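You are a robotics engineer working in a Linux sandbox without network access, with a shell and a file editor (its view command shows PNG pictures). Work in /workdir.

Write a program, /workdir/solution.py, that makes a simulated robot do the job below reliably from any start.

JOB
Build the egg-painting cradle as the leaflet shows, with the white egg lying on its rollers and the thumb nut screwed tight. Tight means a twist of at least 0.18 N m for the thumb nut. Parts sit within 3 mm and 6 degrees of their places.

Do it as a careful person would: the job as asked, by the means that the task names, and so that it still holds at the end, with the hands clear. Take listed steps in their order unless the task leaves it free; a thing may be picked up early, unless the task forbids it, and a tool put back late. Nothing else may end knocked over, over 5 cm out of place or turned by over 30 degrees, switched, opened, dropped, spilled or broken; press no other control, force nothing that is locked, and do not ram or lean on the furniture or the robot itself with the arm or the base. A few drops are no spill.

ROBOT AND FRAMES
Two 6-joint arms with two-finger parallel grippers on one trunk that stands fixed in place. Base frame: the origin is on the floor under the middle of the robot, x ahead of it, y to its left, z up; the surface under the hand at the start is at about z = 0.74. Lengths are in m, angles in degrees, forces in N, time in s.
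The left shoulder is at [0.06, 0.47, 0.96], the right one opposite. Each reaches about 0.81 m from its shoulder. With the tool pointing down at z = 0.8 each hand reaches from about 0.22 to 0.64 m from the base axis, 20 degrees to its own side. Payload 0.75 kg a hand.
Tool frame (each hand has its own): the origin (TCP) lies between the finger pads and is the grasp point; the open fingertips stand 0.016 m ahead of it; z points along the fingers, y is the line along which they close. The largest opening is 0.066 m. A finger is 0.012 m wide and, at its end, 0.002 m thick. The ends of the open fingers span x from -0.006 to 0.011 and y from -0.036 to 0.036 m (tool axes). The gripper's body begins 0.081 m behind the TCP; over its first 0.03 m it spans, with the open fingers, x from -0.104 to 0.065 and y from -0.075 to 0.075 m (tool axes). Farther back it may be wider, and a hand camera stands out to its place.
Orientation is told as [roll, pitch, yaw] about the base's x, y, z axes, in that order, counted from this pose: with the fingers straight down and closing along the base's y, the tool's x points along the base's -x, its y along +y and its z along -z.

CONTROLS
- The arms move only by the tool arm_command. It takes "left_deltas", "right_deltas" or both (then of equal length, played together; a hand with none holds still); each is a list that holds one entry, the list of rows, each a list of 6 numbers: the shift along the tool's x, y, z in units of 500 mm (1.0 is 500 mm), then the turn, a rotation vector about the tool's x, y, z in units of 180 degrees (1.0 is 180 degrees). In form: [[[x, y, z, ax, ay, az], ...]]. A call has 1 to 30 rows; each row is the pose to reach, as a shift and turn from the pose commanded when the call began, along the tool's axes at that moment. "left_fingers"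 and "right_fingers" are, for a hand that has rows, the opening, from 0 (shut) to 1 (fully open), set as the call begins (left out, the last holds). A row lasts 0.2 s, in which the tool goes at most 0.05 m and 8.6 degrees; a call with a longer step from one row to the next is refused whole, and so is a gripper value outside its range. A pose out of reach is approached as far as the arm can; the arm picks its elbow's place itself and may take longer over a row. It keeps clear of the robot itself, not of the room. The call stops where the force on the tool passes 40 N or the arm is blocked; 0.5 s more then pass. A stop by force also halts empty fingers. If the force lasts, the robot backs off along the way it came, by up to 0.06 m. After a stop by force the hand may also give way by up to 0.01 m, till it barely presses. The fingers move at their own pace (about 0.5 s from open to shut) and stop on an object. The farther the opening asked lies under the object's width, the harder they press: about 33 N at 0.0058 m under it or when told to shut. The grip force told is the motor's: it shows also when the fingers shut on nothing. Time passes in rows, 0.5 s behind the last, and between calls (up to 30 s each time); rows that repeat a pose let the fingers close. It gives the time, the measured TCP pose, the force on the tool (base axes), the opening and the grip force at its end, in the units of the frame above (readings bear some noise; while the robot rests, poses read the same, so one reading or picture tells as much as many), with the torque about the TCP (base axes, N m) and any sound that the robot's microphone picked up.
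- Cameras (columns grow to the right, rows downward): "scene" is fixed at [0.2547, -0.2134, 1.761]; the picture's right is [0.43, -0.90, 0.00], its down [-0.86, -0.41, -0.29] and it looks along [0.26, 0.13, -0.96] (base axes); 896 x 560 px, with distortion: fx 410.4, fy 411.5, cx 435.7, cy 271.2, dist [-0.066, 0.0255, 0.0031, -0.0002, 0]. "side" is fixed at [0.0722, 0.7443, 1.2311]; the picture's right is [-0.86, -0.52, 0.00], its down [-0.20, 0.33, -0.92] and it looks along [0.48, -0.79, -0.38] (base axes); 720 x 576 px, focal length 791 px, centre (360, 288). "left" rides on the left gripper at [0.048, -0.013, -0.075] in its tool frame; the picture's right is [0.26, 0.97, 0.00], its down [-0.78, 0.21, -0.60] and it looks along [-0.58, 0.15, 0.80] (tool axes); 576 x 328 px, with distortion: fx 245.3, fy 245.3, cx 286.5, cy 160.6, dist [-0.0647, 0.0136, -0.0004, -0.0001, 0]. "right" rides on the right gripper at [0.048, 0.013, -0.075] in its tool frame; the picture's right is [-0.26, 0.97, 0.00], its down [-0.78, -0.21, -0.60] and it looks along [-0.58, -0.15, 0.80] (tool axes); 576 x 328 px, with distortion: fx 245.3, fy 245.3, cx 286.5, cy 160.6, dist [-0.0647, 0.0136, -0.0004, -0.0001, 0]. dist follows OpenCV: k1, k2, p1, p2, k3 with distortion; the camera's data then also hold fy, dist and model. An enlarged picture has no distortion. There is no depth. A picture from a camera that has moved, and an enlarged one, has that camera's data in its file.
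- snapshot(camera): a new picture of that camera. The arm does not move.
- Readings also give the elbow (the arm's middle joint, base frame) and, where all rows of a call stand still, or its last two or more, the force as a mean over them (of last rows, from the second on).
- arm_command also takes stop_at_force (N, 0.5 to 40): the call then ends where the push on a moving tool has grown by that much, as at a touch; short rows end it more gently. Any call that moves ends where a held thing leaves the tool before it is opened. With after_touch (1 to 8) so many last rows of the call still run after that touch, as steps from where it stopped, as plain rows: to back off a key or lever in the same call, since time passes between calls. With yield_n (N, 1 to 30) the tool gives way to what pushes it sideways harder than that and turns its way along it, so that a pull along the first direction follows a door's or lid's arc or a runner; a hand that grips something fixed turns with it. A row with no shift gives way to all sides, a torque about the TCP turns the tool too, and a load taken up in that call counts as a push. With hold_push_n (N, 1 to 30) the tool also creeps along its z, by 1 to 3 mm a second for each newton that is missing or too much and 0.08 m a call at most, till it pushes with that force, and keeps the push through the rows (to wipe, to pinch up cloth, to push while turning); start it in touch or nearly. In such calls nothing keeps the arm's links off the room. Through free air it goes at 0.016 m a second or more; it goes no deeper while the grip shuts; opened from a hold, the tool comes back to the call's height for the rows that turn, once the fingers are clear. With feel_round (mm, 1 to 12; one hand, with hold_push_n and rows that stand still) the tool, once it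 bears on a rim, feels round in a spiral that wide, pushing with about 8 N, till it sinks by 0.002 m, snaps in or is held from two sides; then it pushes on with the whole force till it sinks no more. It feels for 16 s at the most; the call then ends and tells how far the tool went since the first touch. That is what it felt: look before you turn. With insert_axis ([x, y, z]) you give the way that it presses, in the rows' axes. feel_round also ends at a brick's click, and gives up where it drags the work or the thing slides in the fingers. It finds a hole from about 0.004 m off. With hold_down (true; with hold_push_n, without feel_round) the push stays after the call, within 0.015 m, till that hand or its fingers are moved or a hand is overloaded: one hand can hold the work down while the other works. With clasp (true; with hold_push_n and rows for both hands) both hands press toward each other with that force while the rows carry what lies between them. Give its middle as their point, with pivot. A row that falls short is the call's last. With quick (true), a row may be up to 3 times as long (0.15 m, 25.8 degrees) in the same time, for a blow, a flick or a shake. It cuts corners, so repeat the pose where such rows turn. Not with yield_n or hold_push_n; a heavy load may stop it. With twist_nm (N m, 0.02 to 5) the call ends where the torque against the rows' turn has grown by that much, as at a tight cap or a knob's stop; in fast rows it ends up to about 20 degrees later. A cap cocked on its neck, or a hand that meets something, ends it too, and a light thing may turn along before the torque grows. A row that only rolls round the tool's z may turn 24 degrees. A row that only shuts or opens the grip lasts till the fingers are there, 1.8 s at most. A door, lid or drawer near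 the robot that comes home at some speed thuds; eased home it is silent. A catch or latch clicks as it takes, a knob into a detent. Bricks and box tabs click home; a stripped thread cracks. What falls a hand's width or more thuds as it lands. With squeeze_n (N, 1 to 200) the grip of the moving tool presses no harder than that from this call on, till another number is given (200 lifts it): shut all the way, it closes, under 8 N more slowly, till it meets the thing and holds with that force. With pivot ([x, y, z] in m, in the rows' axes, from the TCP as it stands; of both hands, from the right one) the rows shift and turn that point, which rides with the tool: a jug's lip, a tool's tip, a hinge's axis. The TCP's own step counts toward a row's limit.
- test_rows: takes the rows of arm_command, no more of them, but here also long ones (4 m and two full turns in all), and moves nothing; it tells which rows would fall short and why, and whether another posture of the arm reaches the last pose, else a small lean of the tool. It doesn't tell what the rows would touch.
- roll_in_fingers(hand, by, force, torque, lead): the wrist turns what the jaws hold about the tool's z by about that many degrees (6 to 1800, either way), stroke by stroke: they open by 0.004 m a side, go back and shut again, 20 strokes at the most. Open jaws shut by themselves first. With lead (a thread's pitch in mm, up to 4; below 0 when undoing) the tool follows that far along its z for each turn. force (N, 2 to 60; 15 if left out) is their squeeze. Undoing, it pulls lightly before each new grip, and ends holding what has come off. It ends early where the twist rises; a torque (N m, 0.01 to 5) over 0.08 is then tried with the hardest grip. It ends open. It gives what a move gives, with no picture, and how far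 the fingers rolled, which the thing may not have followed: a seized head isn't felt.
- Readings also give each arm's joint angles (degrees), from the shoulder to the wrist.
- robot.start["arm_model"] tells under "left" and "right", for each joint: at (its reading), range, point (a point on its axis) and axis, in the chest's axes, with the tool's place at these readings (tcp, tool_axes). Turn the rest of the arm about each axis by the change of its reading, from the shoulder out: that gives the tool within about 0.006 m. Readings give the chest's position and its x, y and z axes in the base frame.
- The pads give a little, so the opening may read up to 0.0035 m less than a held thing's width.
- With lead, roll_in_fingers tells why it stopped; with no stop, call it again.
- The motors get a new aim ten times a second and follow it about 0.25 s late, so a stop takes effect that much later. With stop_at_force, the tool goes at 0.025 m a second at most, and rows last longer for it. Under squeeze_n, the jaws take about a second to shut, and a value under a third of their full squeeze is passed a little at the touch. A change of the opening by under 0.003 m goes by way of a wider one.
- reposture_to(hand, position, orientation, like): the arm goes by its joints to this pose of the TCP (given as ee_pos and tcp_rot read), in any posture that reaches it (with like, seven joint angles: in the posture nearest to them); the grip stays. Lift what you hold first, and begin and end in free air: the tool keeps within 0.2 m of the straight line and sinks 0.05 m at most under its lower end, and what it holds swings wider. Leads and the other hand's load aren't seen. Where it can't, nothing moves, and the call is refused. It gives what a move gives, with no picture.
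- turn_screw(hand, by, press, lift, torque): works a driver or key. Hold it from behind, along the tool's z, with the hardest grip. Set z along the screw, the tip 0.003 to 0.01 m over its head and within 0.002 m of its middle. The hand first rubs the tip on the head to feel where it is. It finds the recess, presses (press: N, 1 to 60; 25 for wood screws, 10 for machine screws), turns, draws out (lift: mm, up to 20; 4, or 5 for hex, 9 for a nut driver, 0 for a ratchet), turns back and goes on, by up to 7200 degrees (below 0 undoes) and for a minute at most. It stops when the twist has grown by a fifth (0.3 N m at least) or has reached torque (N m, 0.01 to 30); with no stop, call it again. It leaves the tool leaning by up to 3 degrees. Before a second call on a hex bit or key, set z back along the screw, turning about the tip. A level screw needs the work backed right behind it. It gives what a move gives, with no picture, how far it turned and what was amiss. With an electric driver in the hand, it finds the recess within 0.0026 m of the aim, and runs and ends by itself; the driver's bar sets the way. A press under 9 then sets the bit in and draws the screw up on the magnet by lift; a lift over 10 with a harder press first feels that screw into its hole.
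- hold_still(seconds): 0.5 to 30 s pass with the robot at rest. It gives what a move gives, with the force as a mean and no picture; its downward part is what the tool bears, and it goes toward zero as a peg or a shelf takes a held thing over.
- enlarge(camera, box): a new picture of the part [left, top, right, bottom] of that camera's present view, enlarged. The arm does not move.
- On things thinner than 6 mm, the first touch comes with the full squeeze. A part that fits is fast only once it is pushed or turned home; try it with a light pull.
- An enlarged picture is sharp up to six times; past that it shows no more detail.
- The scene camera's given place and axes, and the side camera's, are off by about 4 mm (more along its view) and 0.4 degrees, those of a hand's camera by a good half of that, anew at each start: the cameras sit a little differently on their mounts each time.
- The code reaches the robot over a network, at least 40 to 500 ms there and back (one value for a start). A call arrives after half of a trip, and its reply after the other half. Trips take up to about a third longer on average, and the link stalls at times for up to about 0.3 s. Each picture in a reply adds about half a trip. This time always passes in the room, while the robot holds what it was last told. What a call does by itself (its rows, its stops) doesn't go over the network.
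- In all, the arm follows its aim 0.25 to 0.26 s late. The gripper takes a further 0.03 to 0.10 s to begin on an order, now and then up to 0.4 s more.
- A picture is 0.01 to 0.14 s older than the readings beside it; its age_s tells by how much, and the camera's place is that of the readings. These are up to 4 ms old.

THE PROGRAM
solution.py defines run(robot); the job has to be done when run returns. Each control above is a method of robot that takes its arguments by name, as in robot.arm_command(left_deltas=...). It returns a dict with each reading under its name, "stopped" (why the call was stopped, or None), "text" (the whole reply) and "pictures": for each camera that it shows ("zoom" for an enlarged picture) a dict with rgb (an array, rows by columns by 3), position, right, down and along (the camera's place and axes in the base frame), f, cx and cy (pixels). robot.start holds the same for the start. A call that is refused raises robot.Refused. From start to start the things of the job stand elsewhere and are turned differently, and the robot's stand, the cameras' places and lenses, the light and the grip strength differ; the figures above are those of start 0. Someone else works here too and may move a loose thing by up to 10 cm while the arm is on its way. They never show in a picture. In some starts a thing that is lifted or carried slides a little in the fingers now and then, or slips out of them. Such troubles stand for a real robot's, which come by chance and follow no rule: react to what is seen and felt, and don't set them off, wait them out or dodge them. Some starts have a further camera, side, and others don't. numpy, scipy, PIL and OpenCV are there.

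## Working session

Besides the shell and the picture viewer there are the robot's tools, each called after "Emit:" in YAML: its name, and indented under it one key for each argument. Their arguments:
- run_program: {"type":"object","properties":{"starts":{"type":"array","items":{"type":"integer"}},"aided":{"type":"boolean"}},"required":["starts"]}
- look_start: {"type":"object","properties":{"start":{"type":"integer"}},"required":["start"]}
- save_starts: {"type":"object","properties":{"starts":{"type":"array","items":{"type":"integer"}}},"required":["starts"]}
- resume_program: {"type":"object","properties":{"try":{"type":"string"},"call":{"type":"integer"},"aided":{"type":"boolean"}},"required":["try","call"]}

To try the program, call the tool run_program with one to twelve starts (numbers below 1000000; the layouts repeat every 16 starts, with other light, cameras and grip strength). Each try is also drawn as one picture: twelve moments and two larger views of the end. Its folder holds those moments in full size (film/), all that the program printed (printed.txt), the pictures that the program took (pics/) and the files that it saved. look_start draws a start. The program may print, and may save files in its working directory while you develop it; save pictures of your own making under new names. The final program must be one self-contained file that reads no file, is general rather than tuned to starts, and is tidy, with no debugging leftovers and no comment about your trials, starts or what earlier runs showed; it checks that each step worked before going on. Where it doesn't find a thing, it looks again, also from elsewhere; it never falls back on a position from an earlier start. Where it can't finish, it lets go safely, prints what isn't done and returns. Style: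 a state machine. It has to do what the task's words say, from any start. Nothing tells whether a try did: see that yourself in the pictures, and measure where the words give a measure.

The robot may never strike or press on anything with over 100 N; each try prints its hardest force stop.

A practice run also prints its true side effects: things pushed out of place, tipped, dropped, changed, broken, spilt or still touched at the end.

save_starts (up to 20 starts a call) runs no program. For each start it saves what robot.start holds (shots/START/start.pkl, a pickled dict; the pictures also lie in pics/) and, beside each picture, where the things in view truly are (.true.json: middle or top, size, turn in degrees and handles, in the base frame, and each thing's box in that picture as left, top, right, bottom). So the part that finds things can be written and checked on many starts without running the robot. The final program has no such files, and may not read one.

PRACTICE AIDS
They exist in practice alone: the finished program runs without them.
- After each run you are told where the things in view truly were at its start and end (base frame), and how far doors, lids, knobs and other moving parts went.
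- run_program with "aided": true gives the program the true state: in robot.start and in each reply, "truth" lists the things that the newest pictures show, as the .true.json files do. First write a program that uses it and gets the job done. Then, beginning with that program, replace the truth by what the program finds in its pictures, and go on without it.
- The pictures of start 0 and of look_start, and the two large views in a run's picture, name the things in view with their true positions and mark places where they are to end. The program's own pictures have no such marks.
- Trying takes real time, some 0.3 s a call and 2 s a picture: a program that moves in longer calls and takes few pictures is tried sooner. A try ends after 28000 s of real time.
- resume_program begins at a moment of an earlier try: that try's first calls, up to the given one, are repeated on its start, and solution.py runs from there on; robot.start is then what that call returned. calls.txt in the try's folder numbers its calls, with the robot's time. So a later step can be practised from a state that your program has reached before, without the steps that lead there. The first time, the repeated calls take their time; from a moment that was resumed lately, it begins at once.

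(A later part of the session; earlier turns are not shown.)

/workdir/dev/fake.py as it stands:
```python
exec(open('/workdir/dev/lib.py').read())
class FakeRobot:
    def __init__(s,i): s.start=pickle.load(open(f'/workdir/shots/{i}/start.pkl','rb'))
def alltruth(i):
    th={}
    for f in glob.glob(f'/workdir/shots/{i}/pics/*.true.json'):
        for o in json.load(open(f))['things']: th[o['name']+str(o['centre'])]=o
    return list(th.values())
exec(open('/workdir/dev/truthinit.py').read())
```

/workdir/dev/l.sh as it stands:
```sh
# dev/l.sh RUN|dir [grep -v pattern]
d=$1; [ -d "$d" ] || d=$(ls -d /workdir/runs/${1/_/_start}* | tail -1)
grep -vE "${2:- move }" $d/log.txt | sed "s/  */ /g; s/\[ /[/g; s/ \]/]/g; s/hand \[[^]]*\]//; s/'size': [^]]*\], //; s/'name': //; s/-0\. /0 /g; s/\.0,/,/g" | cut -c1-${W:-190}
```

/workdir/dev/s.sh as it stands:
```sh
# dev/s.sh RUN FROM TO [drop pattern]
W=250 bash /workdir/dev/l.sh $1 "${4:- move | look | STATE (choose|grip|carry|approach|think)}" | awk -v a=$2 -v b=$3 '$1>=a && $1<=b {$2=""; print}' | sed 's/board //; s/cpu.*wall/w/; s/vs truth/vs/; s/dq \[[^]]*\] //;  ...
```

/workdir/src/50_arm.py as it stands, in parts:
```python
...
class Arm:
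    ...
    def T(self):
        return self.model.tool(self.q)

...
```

Emit:
run_program:
  starts: [64,67,71,72,73,75]

```text
start 64: the program ran to its end; ended at 1833 s after 811 calls; force stops 0; side effects: none; picture: runs/024_start64/film.png
truly, at the start (base frame, m): bearing plate middle [0.59, 0.245, 0.777], turned -90.0 degrees; bearing plate middle [0.59, 0.185, 0.777], turned -90.0 degrees; plain roller middle [0.625, -0.16, 0.763], turned -90.0 degrees; drive roller middle [0.578, -0.286, 0.751], turned -171.0 degrees; wooden egg middle [0.508, 0.274, 0.768], turned -43.0 degrees; pen guide middle [0.485, -0.13, 0.751], turned -90.0 degrees; thumb nut middle [0.361, -0.219, 0.747], turned -100.0 degrees; cradle base middle [0.532, 0.03, 0.815], turned -90.0 degrees; project board middle [0.54, 0.03, 0.754], turned -90.0 degrees
truly, at the end (base frame, m): bearing plate middle [0.539, 0.066, 0.784], turned -98.0 degrees; bearing plate middle [0.525, -0.032, 0.784], turned -98.0 degrees; plain roller middle [0.549, 0.014, 0.804], turned -98.0 degrees; drive roller middle [0.514, 0.011, 0.804], turned -98.0 degrees; wooden egg middle [0.532, 0.015, 0.83], turned -98.0 degrees; pen guide middle [0.569, 0.011, 0.871], turned -97.0 degrees; thumb nut middle [0.579, 0.01, 0.883], turned -144.0 degrees; egg-shaped soap middle [0.47, 0.69, 0.749], turned -170.0 degrees
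drive roller: the fingers missed it
Done: the cradle is built and its nut took 0.35 N m.

start 67: the program ran to its end; ended at 1350 s after 706 calls; force stops 0; side effects: none; picture: runs/024_start67/film.png
truly, at the start (base frame, m): bearing plate middle [0.54, 0.245, 0.777], turned -90.0 degrees; bearing plate middle [0.54, 0.185, 0.777], turned -90.0 degrees; plain roller middle [0.575, -0.16, 0.763], turned -90.0 degrees; drive roller middle [0.467, -0.233, 0.757], turned 145.0 degrees; wooden egg middle [0.454, 0.27, 0.768], turned 32.0 degrees; pen guide middle [0.435, -0.13, 0.751], turned -90.0 degrees; thumb nut middle [0.266, -0.231, 0.747], turned 168.0 degrees; cradle base middle [0.482, 0.03, 0.815], turned -90.0 degrees; project board middle [0.49, 0.03, 0.754], turned -90.0 degrees
truly, at the end (base frame, m): bearing plate middle [0.479, 0.078, 0.784], turned -90.0 degrees; bearing plate middle [0.479, -0.022, 0.784], turned -90.0 degrees; plain roller middle [0.496, 0.029, 0.804], turned 90.0 degrees; drive roller middle [0.461, 0.02, 0.804], turned -90.0 degrees; wooden egg middle [0.479, 0.028, 0.83], turned -92.0 degrees; pen guide middle [0.516, 0.029, 0.871], turned -89.0 degrees; thumb nut middle [0.526, 0.029, 0.883], turned 71.0 degrees; egg-shaped soap middle [0.42, 0.69, 0.749], turned -170.0 degrees
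Done: the cradle is built and its nut took 0.38 N m.

start 71: the program ran to its end; ended at 1898 s after 873 calls; force stops 0; side effects: none; picture: runs/024_start71/film.png
truly, at the start (base frame, m): bearing plate middle [0.59, 0.245, 0.777], turned -90.0 degrees; bearing plate middle [0.59, 0.185, 0.777], turned -90.0 degrees; plain roller middle [0.679, -0.118, 0.751], turned 93.0 degrees; drive roller middle [0.379, -0.021, 0.753], turned -7.0 degrees; wooden egg middle [0.492, 0.27, 0.768], turned 82.0 degrees; pen guide middle [0.485, -0.13, 0.751], turned -90.0 degrees; thumb nut middle [0.424, -0.256, 0.75], turned -14.0 degrees; cradle base middle [0.532, 0.03, 0.815], turned -90.0 degrees; project board middle [0.54, 0.03, 0.754], turned -90.0 degrees
truly, at the end (base frame, m): bearing plate middle [0.528, 0.077, 0.784], turned -90.0 degrees; bearing plate middle [0.529, -0.023, 0.784], turned -90.0 degrees; plain roller middle [0.546, 0.026, 0.804], turned 90.0 degrees; drive roller middle [0.511, 0.018, 0.804], turned -90.0 degrees; wooden egg middle [0.529, 0.025, 0.83], turned -90.0 degrees; pen guide middle [0.566, 0.027, 0.871], turned -88.0 degrees; thumb nut middle [0.576, 0.027, 0.883], turned 102.0 degrees; egg-shaped soap middle [0.47, 0.69, 0.749], turned -170.0 degrees
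right plate: it isn't down in its place
thumb nut: it isn't where it was
Done: the cradle is built and its nut took 0.34 N m.

start 72: the program ran to its end; ended at 1511 s after 799 calls; force stops 0; side effects: none; picture: runs/024_start72/film.png
truly, at the start (base frame, m): bearing plate middle [0.54, 0.195, 0.777], turned -90.0 degrees; bearing plate middle [0.54, 0.135, 0.777], turned -90.0 degrees; plain roller middle [0.575, -0.21, 0.763], turned -90.0 degrees; drive roller middle [0.523, -0.218, 0.763], turned -90.0 degrees; wooden egg middle [0.605, 0.252, 0.768], turned 163.0 degrees; pen guide middle [0.435, -0.18, 0.751], turned -90.0 degrees; thumb nut middle [0.625, -0.344, 0.747], turned -176.0 degrees; egg-shaped soap middle [0.42, 0.64, 0.749], turned -170.0 degrees; cradle base middle [0.483, -0.02, 0.815], turned -90.0 degrees; project board middle [0.49, -0.02, 0.754], turned -90.0 degrees; egg cradle leaflet middle [0.73, -0.099, 0.873], turned -92.0 degrees
truly, at the end (base frame, m): bearing plate middle [0.472, 0.021, 0.784], turned -93.0 degrees; bearing plate middle [0.467, -0.079, 0.784], turned -93.0 degrees; plain roller middle [0.487, -0.029, 0.804], turned 87.0 degrees; drive roller middle [0.452, -0.035, 0.804], turned -93.0 degrees; wooden egg middle [0.47, -0.029, 0.83], turned -94.0 degrees; pen guide middle [0.506, -0.031, 0.871], turned -93.0 degrees; thumb nut middle [0.516, -0.031, 0.883], turned 167.0 degrees; egg-shaped soap middle [0.42, 0.64, 0.749], turned -170.0 degrees
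Done: the cradle is built and its nut took 0.34 N m.

start 73: the program ran to its end; ended at 1410 s after 675 calls; force stops 0; side effects: none; picture: runs/024_start73/film.png
truly, at the start (base frame, m): bearing plate middle [0.54, 0.245, 0.777], turned -90.0 degrees; bearing plate middle [0.54, 0.185, 0.777], turned -90.0 degrees; plain roller middle [0.575, -0.16, 0.763], turned -90.0 degrees; drive roller middle [0.506, -0.292, 0.753], turned 76.0 degrees; wooden egg middle [0.34, 0.003, 0.762], turned -96.0 degrees; pen guide middle [0.435, -0.13, 0.751], turned -90.0 degrees; thumb nut middle [0.373, 0.077, 0.753], turned 19.0 degrees; cradle base middle [0.482, 0.03, 0.815], turned -90.0 degrees; project board middle [0.49, 0.03, 0.754], turned -90.0 degrees
truly, at the end (base frame, m): bearing plate middle [0.487, 0.075, 0.784], turned -96.0 degrees; bearing plate middle [0.477, -0.024, 0.784], turned -96.0 degrees; plain roller middle [0.499, 0.024, 0.804], turned 84.0 degrees; drive roller middle [0.464, 0.02, 0.804], turned -96.0 degrees; wooden egg middle [0.482, 0.025, 0.83], turned -97.0 degrees; pen guide middle [0.518, 0.021, 0.871], turned -94.0 degrees; thumb nut middle [0.528, 0.021, 0.883], turned -10.0 degrees; egg-shaped soap middle [0.42, 0.69, 0.749], turned -170.0 degrees
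Done: the cradle is built and its nut took 0.29 N m.

start 75: the program ran to its end; ended at 1690 s after 812 calls; force stops 0; side effects: none; picture: runs/024_start75/film.png
truly, at the start (base frame, m): bearing plate middle [0.59, 0.145, 0.777], turned -90.0 degrees; bearing plate middle [0.59, 0.085, 0.777], turned -90.0 degrees; plain roller middle [0.391, -0.129, 0.751], turned 120.0 degrees; drive roller middle [0.63, -0.442, 0.751], turned 27.0 degrees; wooden egg middle [0.526, 0.278, 0.762], turned 53.0 degrees; pen guide middle [0.485, -0.23, 0.751], turned -90.0 degrees; thumb nut middle [0.45, -0.288, 0.753], turned 47.0 degrees; egg-shaped soap middle [0.47, 0.59, 0.749], turned -170.0 degrees; cradle base middle [0.533, -0.07, 0.815], turned -90.0 degrees; project board middle [0.54, -0.07, 0.754], turned -90.0 degrees
truly, at the end (base frame, m): bearing plate middle [0.522, -0.03, 0.784], turned -91.0 degrees; bearing plate middle [0.52, -0.13, 0.784], turned -91.0 degrees; plain roller middle [0.539, -0.08, 0.804], turned -91.0 degrees; drive roller middle [0.504, -0.087, 0.804], turned -91.0 degrees; wooden egg middle [0.521, -0.079, 0.83], turned -90.0 degrees; pen guide middle [0.558, -0.08, 0.871], turned -91.0 degrees; thumb nut middle [0.568, -0.081, 0.883], turned 165.0 degrees; egg-shaped soap middle [0.47, 0.59, 0.749], turned -170.0 degrees
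left plate: it isn't down in its place
Done: the cradle is built and its nut took 0.32 N m.
```

```bash
cd /workdir; for d in runs/024_*; do echo $d; cat $d/printed.txt | cut -c1-200; done
```

```text
runs/024_start64
drive roller: the fingers missed it
Done: the cradle is built and its nut took 0.35 N m.
runs/024_start67
Done: the cradle is built and its nut took 0.38 N m.
runs/024_start71
right plate: it isn't down in its place
thumb nut: it isn't where it was
Done: the cradle is built and its nut took 0.34 N m.
runs/024_start72
Done: the cradle is built and its nut took 0.34 N m.
runs/024_start73
Done: the cradle is built and its nut took 0.29 N m.
runs/024_start75
left plate: it isn't down in its place
Done: the cradle is built and its nut took 0.32 N m.
```

View /workdir/runs/024_start64/film.png

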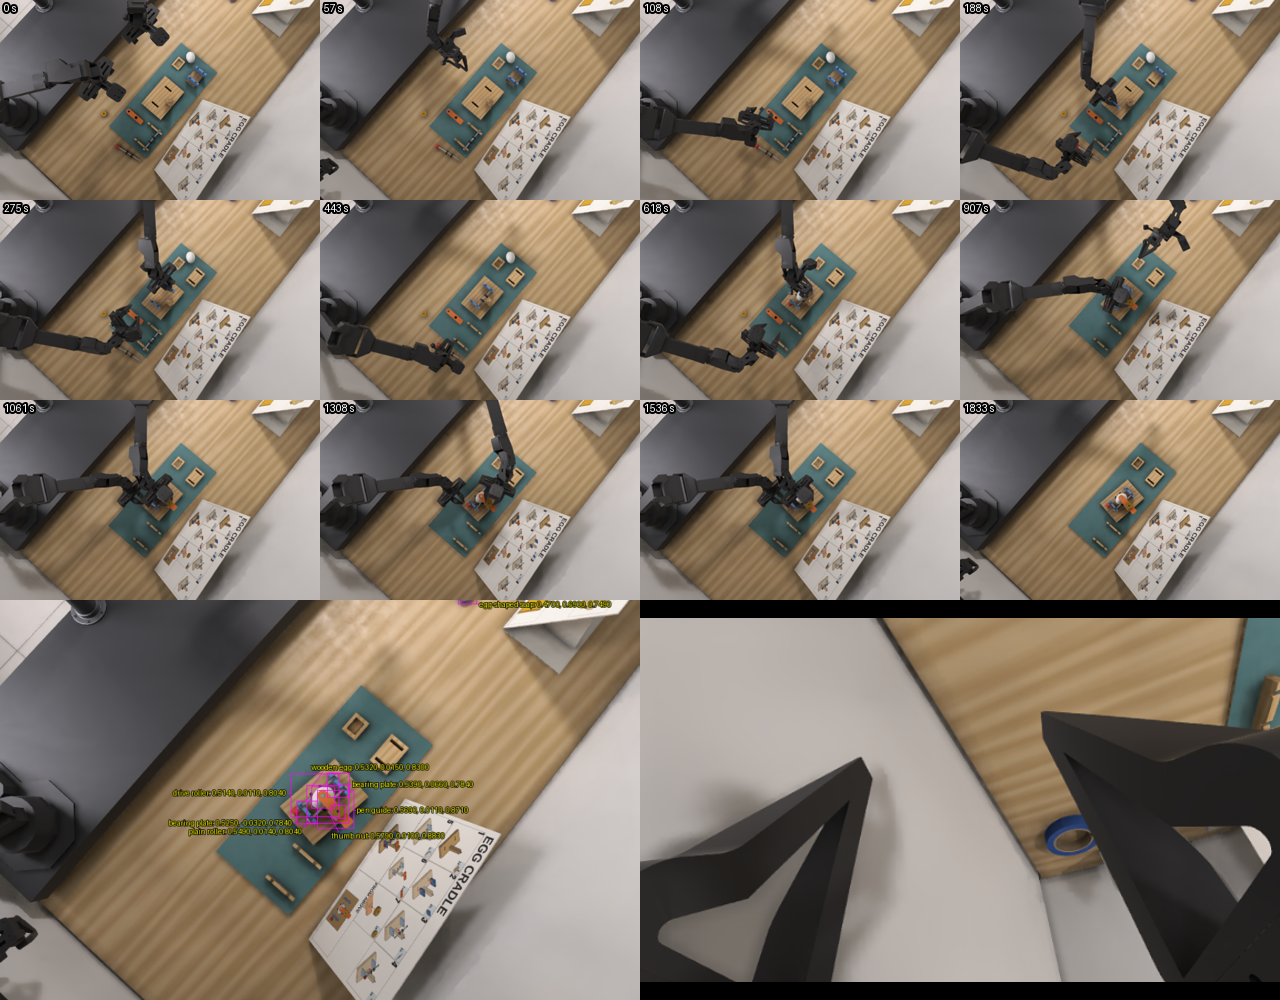

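```bash
cd /workdir; for d in runs/024_*; do echo $d; grep -E "TROUBLE|final" $d/log.txt | sed 's/  */ /g' | cut -c1-260; grep stroke $d/log.txt | tail -3 | sed 's/  */ /g' | cut -c1-150; done
```

```text
runs/024_start64
191 441 TROUBLE the fingers missed it
809 1816 final [0.31 0.35 1.46] 0.3 [-0.04 0.11 0.75] 0.8 [ 0.33 -0.47 1.38] 0.3 [-0.17 -0.27 0.97] 0.1 [-0.11 -0.45 0.72] 1.0 [ 0.43 0.86 -0. ] 0.9 [ 0.21 1.03 -5.88] 1.1
766 1729 stroke 2216.6666666666665 [0.13 0.24] drift [ 5.49 -8.21 -5.85] -3.5
778 1751 stroke 2246.6666666666665 [ 0.08 0.07 -0.12 -0.08 0.17 0.48] drift [ 5.73 -10. -5.85] -4.9
791 1775 stroke 2281.6666666666665 [ 0.13 0.14 0.01 -0.2 0.21 0.23 0.35] drift [ 6.22 -10.11 -5.85] -4.9
runs/024_start67
704 1336 final [-0.14 0.13 1.14] 0.6 [ 0.4 -0.16 0.52] 0.7 [0.44 0.01 0.79] 0.4 [-0.17 -0.61 0.65] 0.3 [-0.02 -0.2 0.41] 5.3 [ 0.16 -0.14 -0.01] 1.2 [ 0.13 -0.08 -5.89] 0.2
671 1280 stroke 2130.0 [0.11 0.21] drift [ 1.3 1.76 -5.81] 1.5
679 1290 stroke 2135.0 [0.41] drift [ 2.78 1.26 -5.81] 1.0
687 1300 stroke 2140.0 [0.38] drift [ 3.06 1.52 -5.81] 1.1
runs/024_start71
88 217 TROUBLE it isn't down in its place
441 898 TROUBLE it isn't where it was
871 1881 final [ 0.27 -0.14 1.22] 0.5 [0.46 0.72 0.33] 1.1 [ 0.8 -0.94 0.01] 0.6 [-0.12 -0.96 0.15] 0.3 [ 0.2 -1.26 0.61] 2.1 [ 0.43 -0.34 -0.19] 1.9 [ 0.16 -0.02 -5.92] 0.3
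836 1816 stroke 2216.6666666666665 [0.1 0.23] drift [ 2.52 1.16 -5.67] 2.3
845 1829 stroke 2221.6666666666665 [0.36] drift [ 2.15 1.35 -5.67] 2.2
853 1841 stroke 2226.6666666666665 [0.34] drift [ 2.33 0.93 -5.67] 2.2
runs/024_start72
797 1497 final [ 0.4 -0. 1.06] 0.3 [ 0.33 -0.01 0.23] 0.6 [0.67 0.02 0.25] 0.2 [-0.07 -0.01 0.43] 0.2 [0.46 0.18 0.5 ] 4.9 [ 0.46 -0.06 0.01] 0.5 [ 0.21 -0.23 -5.87] 0.2
749 1412 stroke 2160.0 [0.05 0.13 0.42] drift [-0.57 -1.5 -5.85] -1.3
765 1438 stroke 2210.0 [ 0.04 0.12 0.04 -0.03 -0.04 -0.07 0.29 0.32 0.27 0.06] drift [-1.11 -2.68 -5.85] -2.2
780 1461 stroke 2245.0 [ 0.25 0.28 0.13 0.08 -0.02 -0.18 0.34] drift [-2.37 -4.21 -5.85] -3.5
runs/024_start73
673 1396 final [0.32 0.05 0.46] 0.5 [ 0.99 0.05 -0.28] 0.6 [ 0.95 0.67 -0.37] 0.3 [-0.16 0.45 -0.1 ] 0.5 [0.07 0.27 0.37] 1.8 [ 0.24 -0.08 -0.53] 1.9 [ 0.03 0.23 -6.2 ] 0.2
624 1305 stroke 2160.0 [0.14 0.01 0.19] drift [ 0.19 0.54 -5.41] 2.3
640 1332 stroke 2210.0 [ 0.17 0.08 -0.08 -0.07 -0.06 0.14 0.16 0.2 0.2 0.19] drift [-0.27 0.21 -5.41] 1.7
656 1359 stroke 2260.0 [ 0.15 0.1 0.02 -0.04 -0.09 0.25 0.29 0.2 0.21 0.25] drift [ 2.42 -3.18 -5.41] -0.5
runs/024_start75
158 333 TROUBLE it isn't down in its place
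810 1674 final [0.23 0.17 0.72] 0.3 [ 0.33 -0.08 0.51] 0.4 [0.25 0.04 1.13] 0.6 [-0.52 0.39 0.98] 0.2 [-0.08 1.42 1.27] 2.7 [ 0.14 0.14 -0.24] 0.2 [ 0.27 -0.09 -6.2 ] 0.4
758 1575 stroke 2190.0 [0.36] drift [-2.52 -0.17 -5.38] 0.6
776 1607 stroke 2240.0 [ 0.17 0.06 -0.1 -0.2 0.24 0.24 0.28 0.27 0.09 0.09] drift [-2.96 -0.68 -5.38] 0.2
793 1638 stroke 2290.0 [ 0.15 -0.01 -0.03 0.01 0.08 0.31 0.26 0.32 0.12 0.04] drift [-3.66 -0.99 -5.38] -0.2
```

```bash
cd /workdir && cat dev/truthinit.py | head -30; python3 - <<'EOF'
import pickle
for r in (37,44,50):
    log=pickle.load(open(f'runs/020_start{r}/log.pkl','rb'))[0]
    t=[o for l in log if l[3].get('truth') for o in l[3]['truth'] if 'wooden egg' in o['name']]
    print(t[0]); print(t[-1])
EOF
```

```text
def truth_pose(o):
    n=o['name'];T=pose(o['centre'])@turn(Z,o['yaw']+(0 if 'roller' in n or 'egg' in n else 90))
    if n=='project board': T[2,3]=0.74
    if n=='cradle base': T=T@shift(0.0075);T[2,3]=0.74
    if n=='drive roller': T=T@shift(-0.0075)
    return T
def truthinit(bench,parts,things):
    P={p.name:p for p in parts}; P['wooden egg']=P['egg']; pl=[parts[0],parts[1]]
    for o in sorted(things,key=lambda o:o['centre'][1]):
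        n=o['name']
        if n=='cradle base': bench.base.T=truth_pose(o); bench.base.T[:2,3]=bench.base.T[:2,3].round(2); bench.board.T=bench.base.T; bench.leaflet.T=bench.base.T@shift(0.165)
        p=pl.pop(0) if n=='bearing plate' else P.get(n)
        if p: p.T=truth_pose(o); bench.known.append(p)
{'name': 'wooden egg', 'centre': [0.577, 0.191, 0.768], 'size': [0.058, 0.044, 0.044], 'yaw': 167.0, 'tilt': 0, 'foot_top_z': [0.746, 0.79]}
{'name': 'wooden egg', 'centre': [0.473, -0.071, 0.83], 'size': [0.058, 0.044, 0.044], 'yaw': -91.0, 'tilt': 4, 'foot_top_z': [0.805, 0.854]}
{'name': 'wooden egg', 'centre': [0.318, 0.038, 0.762], 'size': [0.058, 0.044, 0.044], 'yaw': -46.0, 'tilt': 0, 'foot_top_z': [0.74, 0.784]}
{'name': 'wooden egg', 'centre': [0.579, -0.025, 0.83], 'size': [0.058, 0.044, 0.044], 'yaw': -89.0, 'tilt': 20, 'foot_top_z': [0.801, 0.858]}
{'name': 'wooden egg', 'centre': [0.498, 0.307, 0.768], 'size': [0.058, 0.044, 0.044], 'yaw': -178.0, 'tilt': 0, 'foot_top_z': [0.746, 0.79]}
{'name': 'wooden egg', 'centre': [0.475, 0.026, 0.83], 'size': [0.058, 0.044, 0.044], 'yaw': -92.0, 'tilt': 43, 'foot_top_z': [0.797, 0.862]}
```

```bash
cd /workdir && cat > dev/drift.py <<'EOF'
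import sys,re,glob,pickle,numpy as np
np.set_printoptions(precision=1,suppress=True)
for r in sys.argv[1:]:
    d='/workdir/runs/'+r.replace('_','_start'); out=[]
    for f in sorted(glob.glob(d+'/choose*.pkl')+glob.glob(d+'/inspect*.pkl')+glob.glob(d+'/tighten*.pkl'),key=lambda f:int(re.findall(r'\d+',f)[-1])):
        s=pickle.load(open(f,'rb')); T=np.linalg.inv(s['board'])@s['base']
        out.append('%s%d:%.0f,%.0f,%.1f'%(f.split('/')[-1][0],len(s['seated']),T[0,3]*1e3,T[1,3]*1e3,np.degrees(np.arctan2(T[1,0],T[0,0]))))
    print(r,*out)
EOF
python3 dev/drift.py 024_64 024_67 024_71 024_72 024_73 024_75; grep stroke runs/024_start64/log.txt | tail -12 | sed 's/  */ /g' | cut -c1-150;  grep shut runs/024_start64/log.txt | tail -3
```

```text
024_64 c0:0,0,0.0 c1:0,0,-0.1 c2:-1,0,0.1 c3:-1,0,0.0 c3:-0,1,0.2 c4:-0,0,0.2 c5:-0,0,0.2 c6:-0,-1,-0.5 c7:3,-6,-0.4 t7:8,-13,-3.5 i7:9,-14,-4.8
024_67 c0:-0,0,-0.0 c1:0,-0,0.1 c2:1,-1,0.1 c3:1,-1,0.2 c4:1,-1,0.2 c5:1,-1,0.2 c6:2,-2,0.9 c7:5,-4,0.8 t7:6,-2,1.4 i7:8,-2,1.1
024_71 c0:-0,0,-0.1 c1:1,-3,0.9 c2:2,-3,0.4 c2:2,-4,0.3 c3:2,-3,0.5 c4:2,-3,0.5 c5:2,-3,0.4 c6:2,-3,0.5 c6:2,-4,0.3 c7:4,-4,1.4 t7:7,-3,1.9 i7:6,-4,1.9
024_72 c0:-0,0,-0.0 c0:-0,-1,-0.2 c1:-1,-2,-0.1 c2:-1,-2,0.0 c3:-1,-2,-0.0 c4:-1,-1,-0.2 c5:-1,-1,-0.1 c6:-1,-1,-0.1 c7:-0,-2,0.6 t7:-1,-3,-1.5 i7:-3,-4,-3.6
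024_73 c0:-0,0,-0.1 c1:-0,3,0.1 c2:1,0,0.4 c3:-0,-1,0.2 c4:-0,-1,0.2 c5:-0,-1,0.2 c6:-0,-1,0.5 c7:2,-0,-0.5 t7:2,-1,2.1 i7:4,-3,-0.7
024_75 c0:-0,-0,0.0 c0:-0,-0,-0.1 c1:0,1,-0.5 c2:2,-2,-0.5 c3:2,-2,-0.6 c4:1,-2,-0.7 c4:1,-2,-0.8 c5:1,-1,-0.1 c6:3,-4,-0.8 c7:3,-5,1.2 t7:1,-5,0.6 i7:-0,-5,-0.3
678 1512 stroke 1610.0 [-0.08 -0.13 -0.05] drift [ 2.88 -6.96 -4.47] -3.3
688 1536 stroke 1680.0 [-0.18 -0.19 -0.15] drift [ 2.85 -6.95 -4.67] -3.1
698 1561 stroke 1750.0 [-0.01 0.1 -0.2 ] drift [ 3.35 -7.44 -4.86] -3.3
708 1586 stroke 1820.0 [-0.06 -0.05 -0.15] drift [ 3.1 -7.23 -5.06] -3.3
717 1610 stroke 1890.0 [-0.18 0.04 -0.16] drift [ 3.27 -7.22 -5.25] -3.3
727 1634 stroke 1960.0 [-0.05 -0.17 -0.16] drift [ 3.09 -7.11 -5.44] -3.2
737 1659 stroke 2030.0 [-0.14 -0.09 -0.16] drift [ 3.85 -7.75 -5.64] -3.3
746 1682 stroke 2100.0 [-0.12 -0.21 -0.13] drift [ 3.92 -8.05 -5.83] -3.3
756 1707 stroke 2170.0 [-0.11 -0.19 -0.12] drift [ 4.18 -8.25 -5.85] -3.3
766 1729 stroke 2216.6666666666665 [0.13 0.24] drift [ 5.49 -8.21 -5.85] -3.5
778 1751 stroke 2246.6666666666665 [ 0.08 0.07 -0.12 -0.08 0.17 0.48] drift [ 5.73 -10. -5.85] -4.9
791 1775 stroke 2281.6666666666665 [ 0.13 0.14 0.01 -0.2 0.21 0.23 0.35] drift [ 6.22 -10.11 -5.85] -4.9
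761 1715 shut 25.5 32.7 err [-0.9   0.46 -0.76]
769 1733 shut 26.8 33.6 err [ 0.4  -0.23  0.86]
781 1755 shut 26.8 32.7 err [ 0.45  1.01 -1.14]
```

```bash
cd /workdir && bash dev/s.sh 024_64 140 215 " move |STATE (choose|carry|think)" | head -42; echo; bash dev/s.sh 024_71 72 112 " look |STATE (choose|carry|think)"
```

```text
142 shut 4.4 32.4 err [-1.4 -0.1 -1.8]
145 look right 0.2 base 0.8 [0.0 0.0 -0.0] plain roller 0.7 [-0.8 -0.2 -1.5 -0.6 -0.0 -0.1]
145 off [84.9 -188.4 -10.6] 0.6 w 4.4
152 look right 0.8 base 0.8 [0.1 0.1 -0.2] plain roller 0.6 [1.0 1.5 4.2 0.1 -0.6 -0.1]
152 off [1.1 0.7 35.2] 0.4 w 4.4
153 STATE enter plain roller w 272
158 look right 0.8 base 0.8 [-0.0 0 -0.] plain roller 0.7 [0 -1.6 -2.6 -0.2 0.4 0.0]
158 off [1.1 -0.7 16.5] 0.3 w 4.4
161 STATE lower plain roller w 286
168 look right 0.8 base 0.8 [0.0 -0.0 0.0] plain roller 0.7 [-0.1 -0.1 0.1 -0.2 0.0 0.1]
168 off [0.1 1.2 1.0] 0.3 w 4.4
168 STATE release plain roller w 295
175 look right 0.9 base 0.8 [-0.0 -0.0 0.0] plain roller 0.6 [-0.2 -1.8 -0.0 -0.1 0 -0.1]
175 off [-0.2 -0.6 1.0] 0.1 w 14.6
175 STATE locate drive roller w 304
182 look right 0.7 base 0.4 [0.0 0.0 0.0] drive roller 0.4 [-0.3 1.3 0.1 -0.0 0.5 -0.1]
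182 off [79.2 -314.5 -52.1] 80.9 w 66.0
182 refit drive roller 0.39/0/750.9 0.33/180/750.9
182 plan 2.7 right [20. 49. 70. 1. 61. 17.] w 6 [0. 0. -1.] [-32. 0 63.]
182 STATE approach drive roller w 316
186 look right 0.6 base 0.0 [0 0 -0.] drive roller 0.5 [-0.1 1.1 4.5 -0.1 0.8 0.2]
186 off [79.0 -313.4 -47.5] 80.6 w 20.0
186 STATE grip drive roller w 322
191 shut 0.0 25.9 err [1.6 0.5 1.4]
191 TROUBLE the fingers missed it
191 STATE recover drive roller w 326
194 STATE survey drive roller w 328
198 found [544.5 27.8 740.] ('thumb nut', [367, -223, 748.0]) ('pen guide', [490, -133, 752.0]) ('egg', [513, 271, 770.0]) ('drive roller', [593, -281
198 STATE locate drive roller w 338
203 look right 0.9 base 0.0 [0. 0. -0.] drive roller 0.6 [-0.2 0.6 0.1 -0.2 1.6 -0.3]
203 off [79.8 -307.8 -51.8] 80.9 w 66.0
203 refit drive roller 0.61/0/751.2 0.49/180/751.2
203 plan 2.8 right [20. 50. 69. 1. 61. 18.] w 6 [0. 0. -1.] [-32. 0. 63.]
203 STATE approach drive roller w 346
207 look right 0.9 base 0.0 [0. 0 -0.] drive roller 0.5 [-0.0 0.2 0.0 -0.0 0.0 0.4]
207 off [79.8 -307.6 -51.7] 80.5 w 20.0
207 STATE grip drive roller w 352
212 shut 4.7 33.4 err [0.5 0.4 0.7]
215 look right 0.9 base 0.0 [0 0. -0.] drive roller 0.8 [0.1 -0.1 -1.2 -0.0 0.2 -0.2]
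215 off [79.3 -308.5 -26.9] 80.8 w 4.7

72 move left err [-0.8 1.2 -0.6] F [-3.7, 7.1, 0.3] w 6.9
73 move left err [-0.4 1.2 0.4] F [-1.3, 3, -0.2] w 6.9
75 move left err [0.9 -1.0 2.3] F [1.7, -1.5, -1.0] w 6.9
75 STATE lower right plate w 151
76 move left err [2.0 -1.3 5.7] F [4.1, -9.5, 0.7] w 6.9
77 move left err [2.1 -2.0 8.6] F [-3, 3.9, 4.6] w 6.9
81 off [2.5 -1.2 11.0] 1.0 w 6.9
82 move left err [2.8 -1.4 8.9] F [-6.4, 11.8, 2.2] w 6.9
83 move left err [2.2 -0.6 4.3] F [2.9, -3.7, 0.4] w 6.9
84 move left err [1.9 -1.1 7.1] F [2, -3.9, 1.1] w 6.9
88 off [2.1 -1.0 11.] 0.8 w 6.9
88 TROUBLE it isn't down in its place
88 STATE recover right plate w 171
89 move left err [-0.2 0.1 -1.1] F [-4.5, 8.2, -0.2] w 6.9
93 refit right plate 0.82/0/823.9 0.82/0/823.9 0.82/0/823.9 0.43/90/822.3 0.37/90/839.0 0.08/52/829.4 0.07/47/825.6
93 off [2.1 -1.0 40.9] 1.1 w 6.9
94 move right err [3.0 0.5 -2.6] F [0.4, -1.4, -1.5] w 66.0
95 move right err [0.7 1.3 1.4] F [-3.8, -0.6, -2.6] w 66.0
99 off [2.5 -2.7 44.3] 1.4 w 6.9
100 move left err [0.4 -3.7 2.0] F [1.1, -1.7, -2.0] w 6.9
100 STATE enter right plate w 196
101 move left err [0.5 -0.7 -0.8] F [4.4, -6.3, -2.5] w 6.9
105 off [0.6 1.1 12.4] 4.1 w 6.9
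106 move left err [0.2 -0.4 -0.6] F [-0.4, -0.7, -2.3] w 6.9
108 move left err [0.4 -0.4 1.7] F [-1.7, 3.6, -0.5] w 6.9
108 STATE lower right plate w 210
109 move left err [1.4 -1.3 6.3] F [4.3, -12.4, 1.8] w 6.9
```

```bash
cd /workdir && grep " look " runs/024_start64/log.txt | awk '$1>=125 && $1<=207' | sed 's/  */ /g' | cut -c1-175; grep " look " runs/024_start71/log.txt | awk '$1>=45 && $1<=125' | sed 's/  */ /g' | cut -c1-175; python3 dev/ov.py 024_71 99
```

```text
128 308 look left hand [ 0. 0.3 0.29 -0.07 0.08 -0.05] board 0.81 base 0.89 [ 0.02 -0. 0. ] left plate 0.76 [-0.18 0.73 0.51 -0.04 -0.16 -1.03]
134 324 look right hand [-0.56 -1.29 -2.33 -0.23 0.2 -0.2 ] board 0.88 base 0.38 [ 0.12 -0.09 0.04] plain roller 0.69 [-0.32 0.78 4.71 1.57 0.01 0.08]
137 333 look right hand [-0.35 0.52 -0.06 0.05 0.02 -0.05] board 0.77 base 0.00 [-0. 0. -0.] plain roller 0.71 [ 0.12 0.01 -0.03 -0.17 -0. 0.08]
145 346 look right hand [-0.62 0.01 -1.75 -0.18 -0.01 0.16] board 0.28 base 0.82 [ 0.01 0.04 -0.01] plain roller 0.71 [-0.87 -0.22 -1.58 -0.6 -0.02 -0.13]
152 364 look right hand [ 1.94 1.19 3.67 0.6 -0.64 -0.04] board 0.86 base 0.88 [ 0.1 0.19 -0.23] plain roller 0.67 [ 1.08 1.56 4.26 0.1 -0.66 -0.13]
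158 372 look right hand [ 0.52 -0.98 -0.88 -0.21 0.41 -0.09] board 0.86 base 0.88 [-0.02 -0. -0. ] plain roller 0.72 [-0. -1.61 -2.63 -0.27 0.42 0.09]
168 390 look right hand [ 0.04 0.39 0.18 0.15 0.02 -0.21] board 0.89 base 0.87 [ 0.04 -0.05 0.02] plain roller 0.75 [-0.18 -0.11 0.18 -0.29 0.01 0.1 ]
175 400 look right hand [-0.44 0.09 0.7 -0.01 0.22 -0.03] board 0.93 base 0.86 [-0.07 -0.02 0.07] plain roller 0.66 [-0.24 -1.86 -0.07 -0.11 -0. -0.1 ]
182 422 look right hand [ 3.76 0.32 0.57 -0.17 -0.08 0.4 ] board 0.78 base 0.46 [0.04 0.01 0.02] drive roller 0.40 [-0.31 1.37 0.1 -0.09 0.52 -0.13]
186 430 look right hand [ 0.93 -0.64 -0.1 0.05 -0.13 0.21] board 0.65 base 0.00 [-0. -0. -0.] drive roller 0.56 [-0.12 1.13 4.59 -0.14 0.84 0.23]
203 464 look right hand [-3.56 -0.31 1.67 -0.13 0.3 -0.27] board 0.94 base 0.06 [ 0. 0. -0.] drive roller 0.60 [-0.26 0.67 0.13 -0.27 1.67 -0.33]
207 471 look right hand [ 0.46 0.53 -0.09 -0.16 0.07 0.27] board 0.95 base 0.00 [ 0. -0. -0.] drive roller 0.53 [-0.04 0.24 0.04 -0.01 0.05 0.44]
48 148 look left hand [ 0.21 0.4 -0.32 -0.02 0.15 0.02] board 0.95 base 0.90 [0.15 0.09 0.04] right plate 0.93 [ 0.94 0.11 -1.36 -0.61 0.23 0.39]
55 163 look left hand [ 0.82 -0.97 1.49 -0.17 -0.08 0.18] board 0.91 base 0.84 [-0.09 0.1 0.12] right plate 0.86 [ 1.55 -1.34 1.23 -0.41 -0.23 -0.16]
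61 170 look left hand [-0.66 1.33 -1.6 0.17 0.18 -0.07] board 0.88 base 0.81 [-0.05 0.05 -0. ] right plate 0.85 [-0.58 1.5 -2.33 0.12 0.04 -0.12]
69 186 look left hand [-0.37 0.06 -1.12 0.17 0. -0.07] board 0.90 base 0.82 [-0.14 -0.15 -0.11] right plate 0.80 [-0.33 0.21 -1.21 0.13 0.18 0.01]
81 209 look left hand [ 0.26 -0.39 0.94 -0.11 -0.13 0.11] board 0.85 base 0.79 [ 0.23 -1.18 0.22] right plate 0.83 [ 0.35 -0.47 1.52 -0.26 0.2 -0.07]
88 217 look left hand [-0.08 0.01 -0.09 0.08 -0.05 -0. ] board 0.85 base 0.79 [ 0.01 -0.03 0. ] right plate 0.83 [-0.15 0.01 -0.09 -0.09 -0.09 -0.13]
93 223 look left hand [ 0.25 0.16 0.71 -0.1 0.02 -0.02] board 0.90 base 0.87 [0.05 0.02 0.02] right plate 0.85 [ 0.38 -0.1 1.03 -0.2 -0.21 -0.55]
99 238 look left hand [ 0.51 -1.72 3.75 -0.37 -0.29 -0.05] board 0.89 base 0.85 [-0.01 0. -0. ] right plate 0.84 [ 0.74 -1.82 4.45 -0.52 -0.45 -0.29]
105 246 look left hand [-0.8 1.99 -4.38 0.48 0.46 -0.02] board 0.89 base 0.81 [-0.02 -0.03 0.01] right plate 0.81 [-0.75 2.19 -4.61 0.34 0.39 -0.12]
113 262 look left hand [-0.03 -0.1 0.06 -0.07 -0.09 0.02] board 0.91 base 0.78 [ 0.6 -0.58 0.38] right plate 0.83 [-0.18 -0.08 0.1 -0.01 0.16 -0.06]
122 274 look left hand [-0.21 -0.07 0.16 0.03 -0.11 0.17] board 0.84 base 0.80 [ 0.39 -0.58 0.17] right plate 0.84 [ 0.18 0.03 0.49 -0.13 0.25 0.12]
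```

View /tmp/m.png

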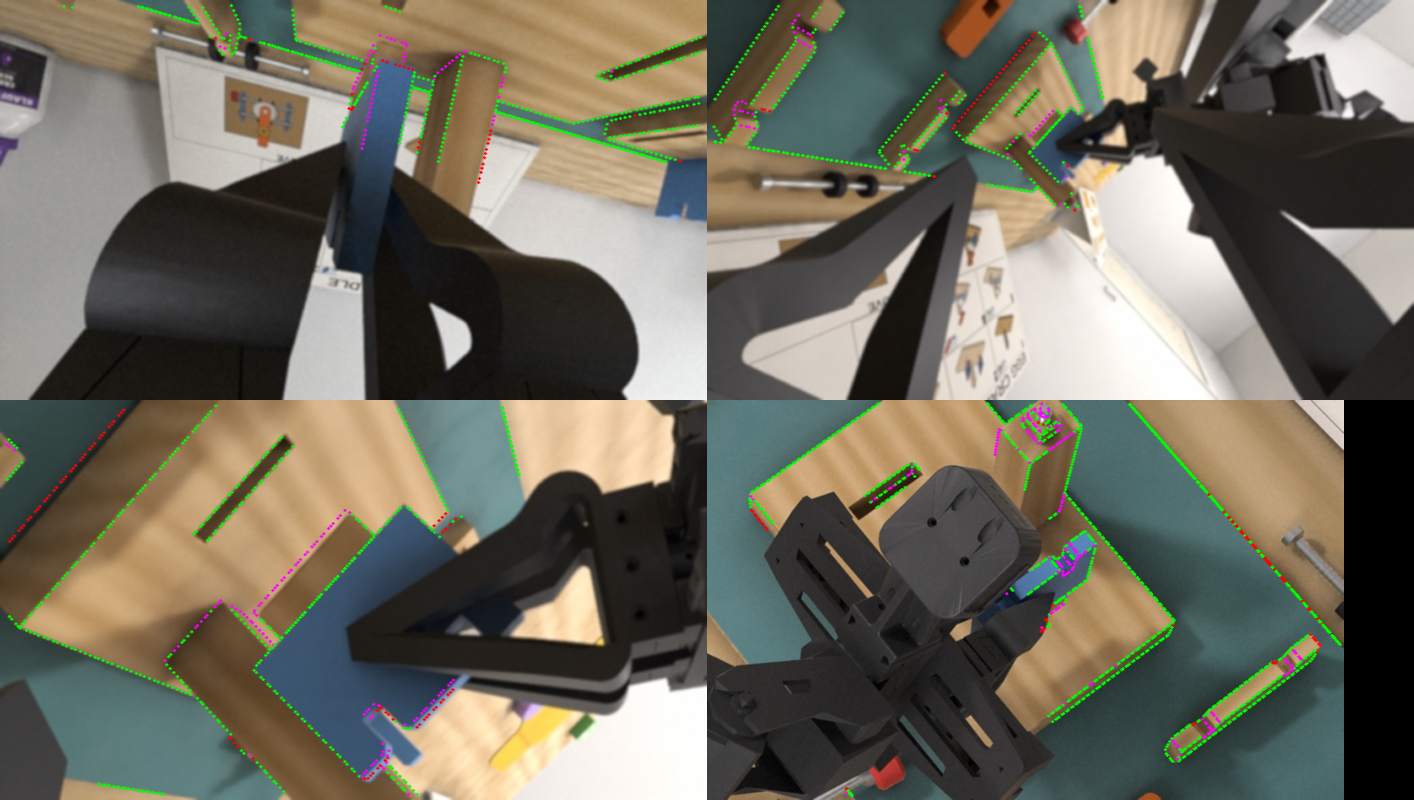

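```bash
cd /workdir && python3 - <<'EOF'
import pickle,numpy as np
log=pickle.load(open('runs/024_start71/log.pkl','rb'))[0]
for l in log[88:101]:
    print(l[0],l[1],[k for k in l[2] if 'deltas' in k] or l[2].get('camera'),l[3].get('t'),l[3].get('left_ee_pos'),l[3].get('left_joint angles'))
print(log[90][3].keys(), log[90][3]['text'][:300])
for r in (64,67,71,72,73,75):
    log=pickle.load(open(f'runs/024_start{r}/log.pkl','rb'))[0]; last={}; d=[]
    for l in log:
        if l[1]=='arm_command':
            s='left' if 'left_deltas' in l[2] else 'right'; o='right' if s=='left' else 'left'
            if o in last: d.append(np.linalg.norm(np.subtract(l[3][o+'_ee_pos'],last.pop(o)))*1e3)
            last[s]=l[3][s+'_ee_pos']
    print(r,len(d),np.percentile(d,[25,50,75,90,100]).round(1))
EOF
```

```text
89 arm_command ['left_deltas'] 222.6 [0.5124, -0.043, 0.8442] [61.0, 62.9, 0.0, 46.4, -66.1, 53.5, 87.6]
90 enlarge left None None None
91 enlarge right None None None
92 enlarge right None None None
93 enlarge scene None None None
94 arm_command ['right_deltas'] 233.1 [0.5127, -0.0445, 0.848] [61.1, 62.8, 0.0, 45.9, -66.1, 53.7, 87.5]
95 arm_command ['right_deltas'] 238.3 [0.5126, -0.0449, 0.849] [61.1, 62.8, 0.0, 45.8, -66.1, 53.7, 87.5]
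96 enlarge left None None None
97 enlarge right None None None
98 enlarge right None None None
99 enlarge scene None None None
100 arm_command ['left_deltas'] 243.2 [0.5107, -0.044, 0.8257] [61.1, 65.2, 0.0, 44.7, -65.1, 53.6, 87.4]
101 arm_command ['left_deltas'] 245.6 [0.5093, -0.0422, 0.816] [61.1, 64.2, 0.0, 50.5, -72.6, 50.2, 98.1]
dict_keys(['stopped', 'text', '0.92 times; it has an f, cx and cy of its own']) 0.92 times; it has an f, cx and cy of its own
64 37 [0.4 0.9 1.5 2.1 3.5]
67 37 [0.3 0.5 0.8 1.4 2.4]
71 43 [0.4 0.6 1.2 1.8 5.2]
72 39 [0.4 0.6 0.9 1.6 2.7]
73 37 [0.4 0.5 1.  1.3 1.7]
75 47 [0.4 0.7 0.9 1.5 3. ]
```

```bash
cd /workdir && python3 dev/ov.py 024_64 182 186
```

```text
(no output)
```

View /tmp/m.png

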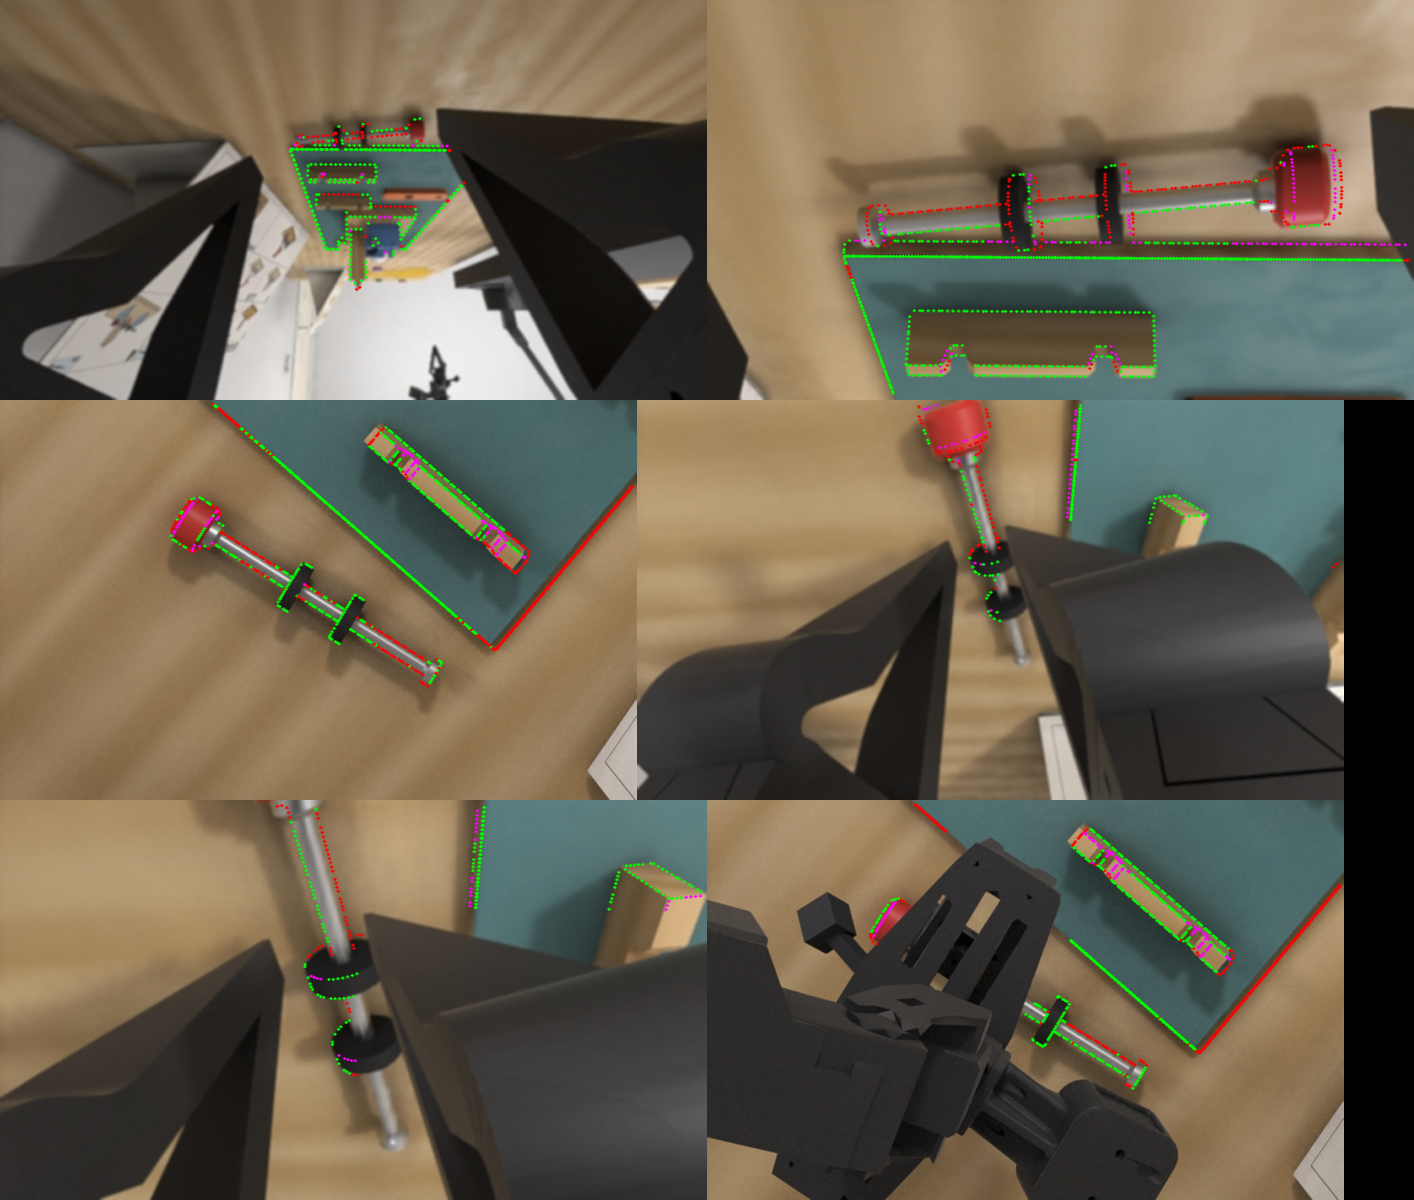

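```bash
cd /workdir && bash dev/s.sh 024_71 418 475 " move |STATE (choose|carry|think)" | head -30; echo; bash dev/s.sh 024_75 138 160 " look |STATE (choose|carry|think)"; grep found runs/024_start71/log.txt | cut -c1-100
```

```text
418 STATE lower pen guide w 765
424 look right 0.8 base 0.8 [0.0 -0.3 0.0] pen guide 0.8 [0.1 -0.1 0.1 0.5 0.1 -0.0]
424 off [0.1 -0.3 1.4] 0.5 w 23.1
424 STATE release pen guide w 774
432 look right 0.8 base 0.8 [-0.0 0.1 -0.0] pen guide 0.8 [0.3 0.6 -2.1 -1.3 0.1 0.4]
432 off [0.4 -0.0 -0.2] 0.7 w 32.1
432 STATE locate thumb nut w 785
438 refit thumb nut 0.32/0/741.1 0.27/173/748.1
438 look right 0.9 base 0.8 [0.0 -0.1 -0.0] thumb nut 0.3 [1.0 -0.7 -5.8 -174.6 -41.8 3.8]
441 refit thumb nut 0.31/0/741.1 0.30/179/745.3
441 look right 0.9 base 0.8 [0.0 -0.0 -0.0] thumb nut 0.3 [0.9 -0.9 -5.9 174.6 41.8 -5.8]
441 TROUBLE it isn't where it was
441 STATE recover thumb nut w 798
441 STATE survey thumb nut w 798
445 found [533.3 24.9 740.] ('thumb nut', [418, -260, 743.0])
445 STATE locate thumb nut w 808
449 refit thumb nut 0.89/0/750.4 0.73/179/753.6
449 look right 0.9 base 0.4 [-0.0 0 -0.] thumb nut 0.8 [-1.2 1.3 7.4 37.5 1.6 0.4]
449 off [-148.4 -284.3 -138.5] 36.0 w 66.0
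449 refit thumb nut 0.91/0/750.4 0.76/180/753.6
449 plan 2.2 right [36. 39. 93. -13. 60. 134.] w 28 [0.7 0. -0.6] [32. 0. 149.]
449 STATE approach thumb nut w 816
453 look right 0.9 base 0.0 [0 0 0.] thumb nut 0.8 [0.0 -0.3 -0.4 -0.8 0.2 0.1]
453 off [-148.3 -284.7 -138.9] 35.1 w 42.0
453 STATE grip thumb nut w 823
458 shut 25.6 26.6 err [-1.3 -0.4 1.2]
461 look right 0.9 base 0.0 [0. 0 0.] thumb nut 0.8 [-1.3 0.5 0.6 0.5 -0.5 -0.3]
461 off [-151.4 -284.6 -111.0] 35.7 w 25.3
470 look right 0.9 base 0.8 [-0.2 -0.3 0.0] thumb nut 0.8 [1.5 -0.2 2.4 0.3 0.3 0.1]
470 off [2.4 0.3 27.5] 0.1 w 25.3

138 move left err [0.1 -0.2 -0.1] F [-3.1, 4.1, -0.8] w 6.8
138 STATE enter left plate w 222
139 move left err [0.6 -0.1 1.1] F [-2.5, 6.7, 0.2] w 6.8
143 off [0.5 -0.8 18.6] 4.3 w 6.8
144 move left err [-0.0 0.1 -3.4] F [-2.1, 3.6, -1.0] w 6.8
145 move left err [0.1 0.5 -0.8] F [1.5, -1.9, -2.4] w 6.8
147 move left err [0.2 -0.3 1.2] F [1.4, -1.4, -2.3] w 6.8
147 STATE lower left plate w 238
148 move left err [1.2 -1.5 8.4] F [-4.2, 7.5, 0.8] w 6.8
151 off [1.3 -1.6 12.2] 0.2 w 6.8
152 move left err [2.3 -2.6 8.1] F [3.1, -6.5, 3.2] w 6.8
153 move left err [0.4 0.3 3.3] F [0.4, -1.1, -0.5] w 6.8
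154 move left err [0.2 -0.1 5.9] F [-6, 9.4, 1.5] w 6.8
155 move left err [1.1 -0.7 9.1] F [-6.1, 7.7, 2.9] w 6.8
158 off [0.8 -0.4 10.7] 0.4 w 6.8
158 TROUBLE it isn't down in its place
158 STATE recover left plate w 252
159 move left err [0.6 0.0 2.1] F [3.5, -6.6, -1.7] w 6.8
5 9 found [531.9  28.5 740. ] ('thumb nut', [417.0, -259.0, 747.0]) ('pen guide', [477.0, -132.0, 75
445 908 found [533.3  24.9 740. ] ('thumb nut', [418.0, -260.0, 743.0])
```

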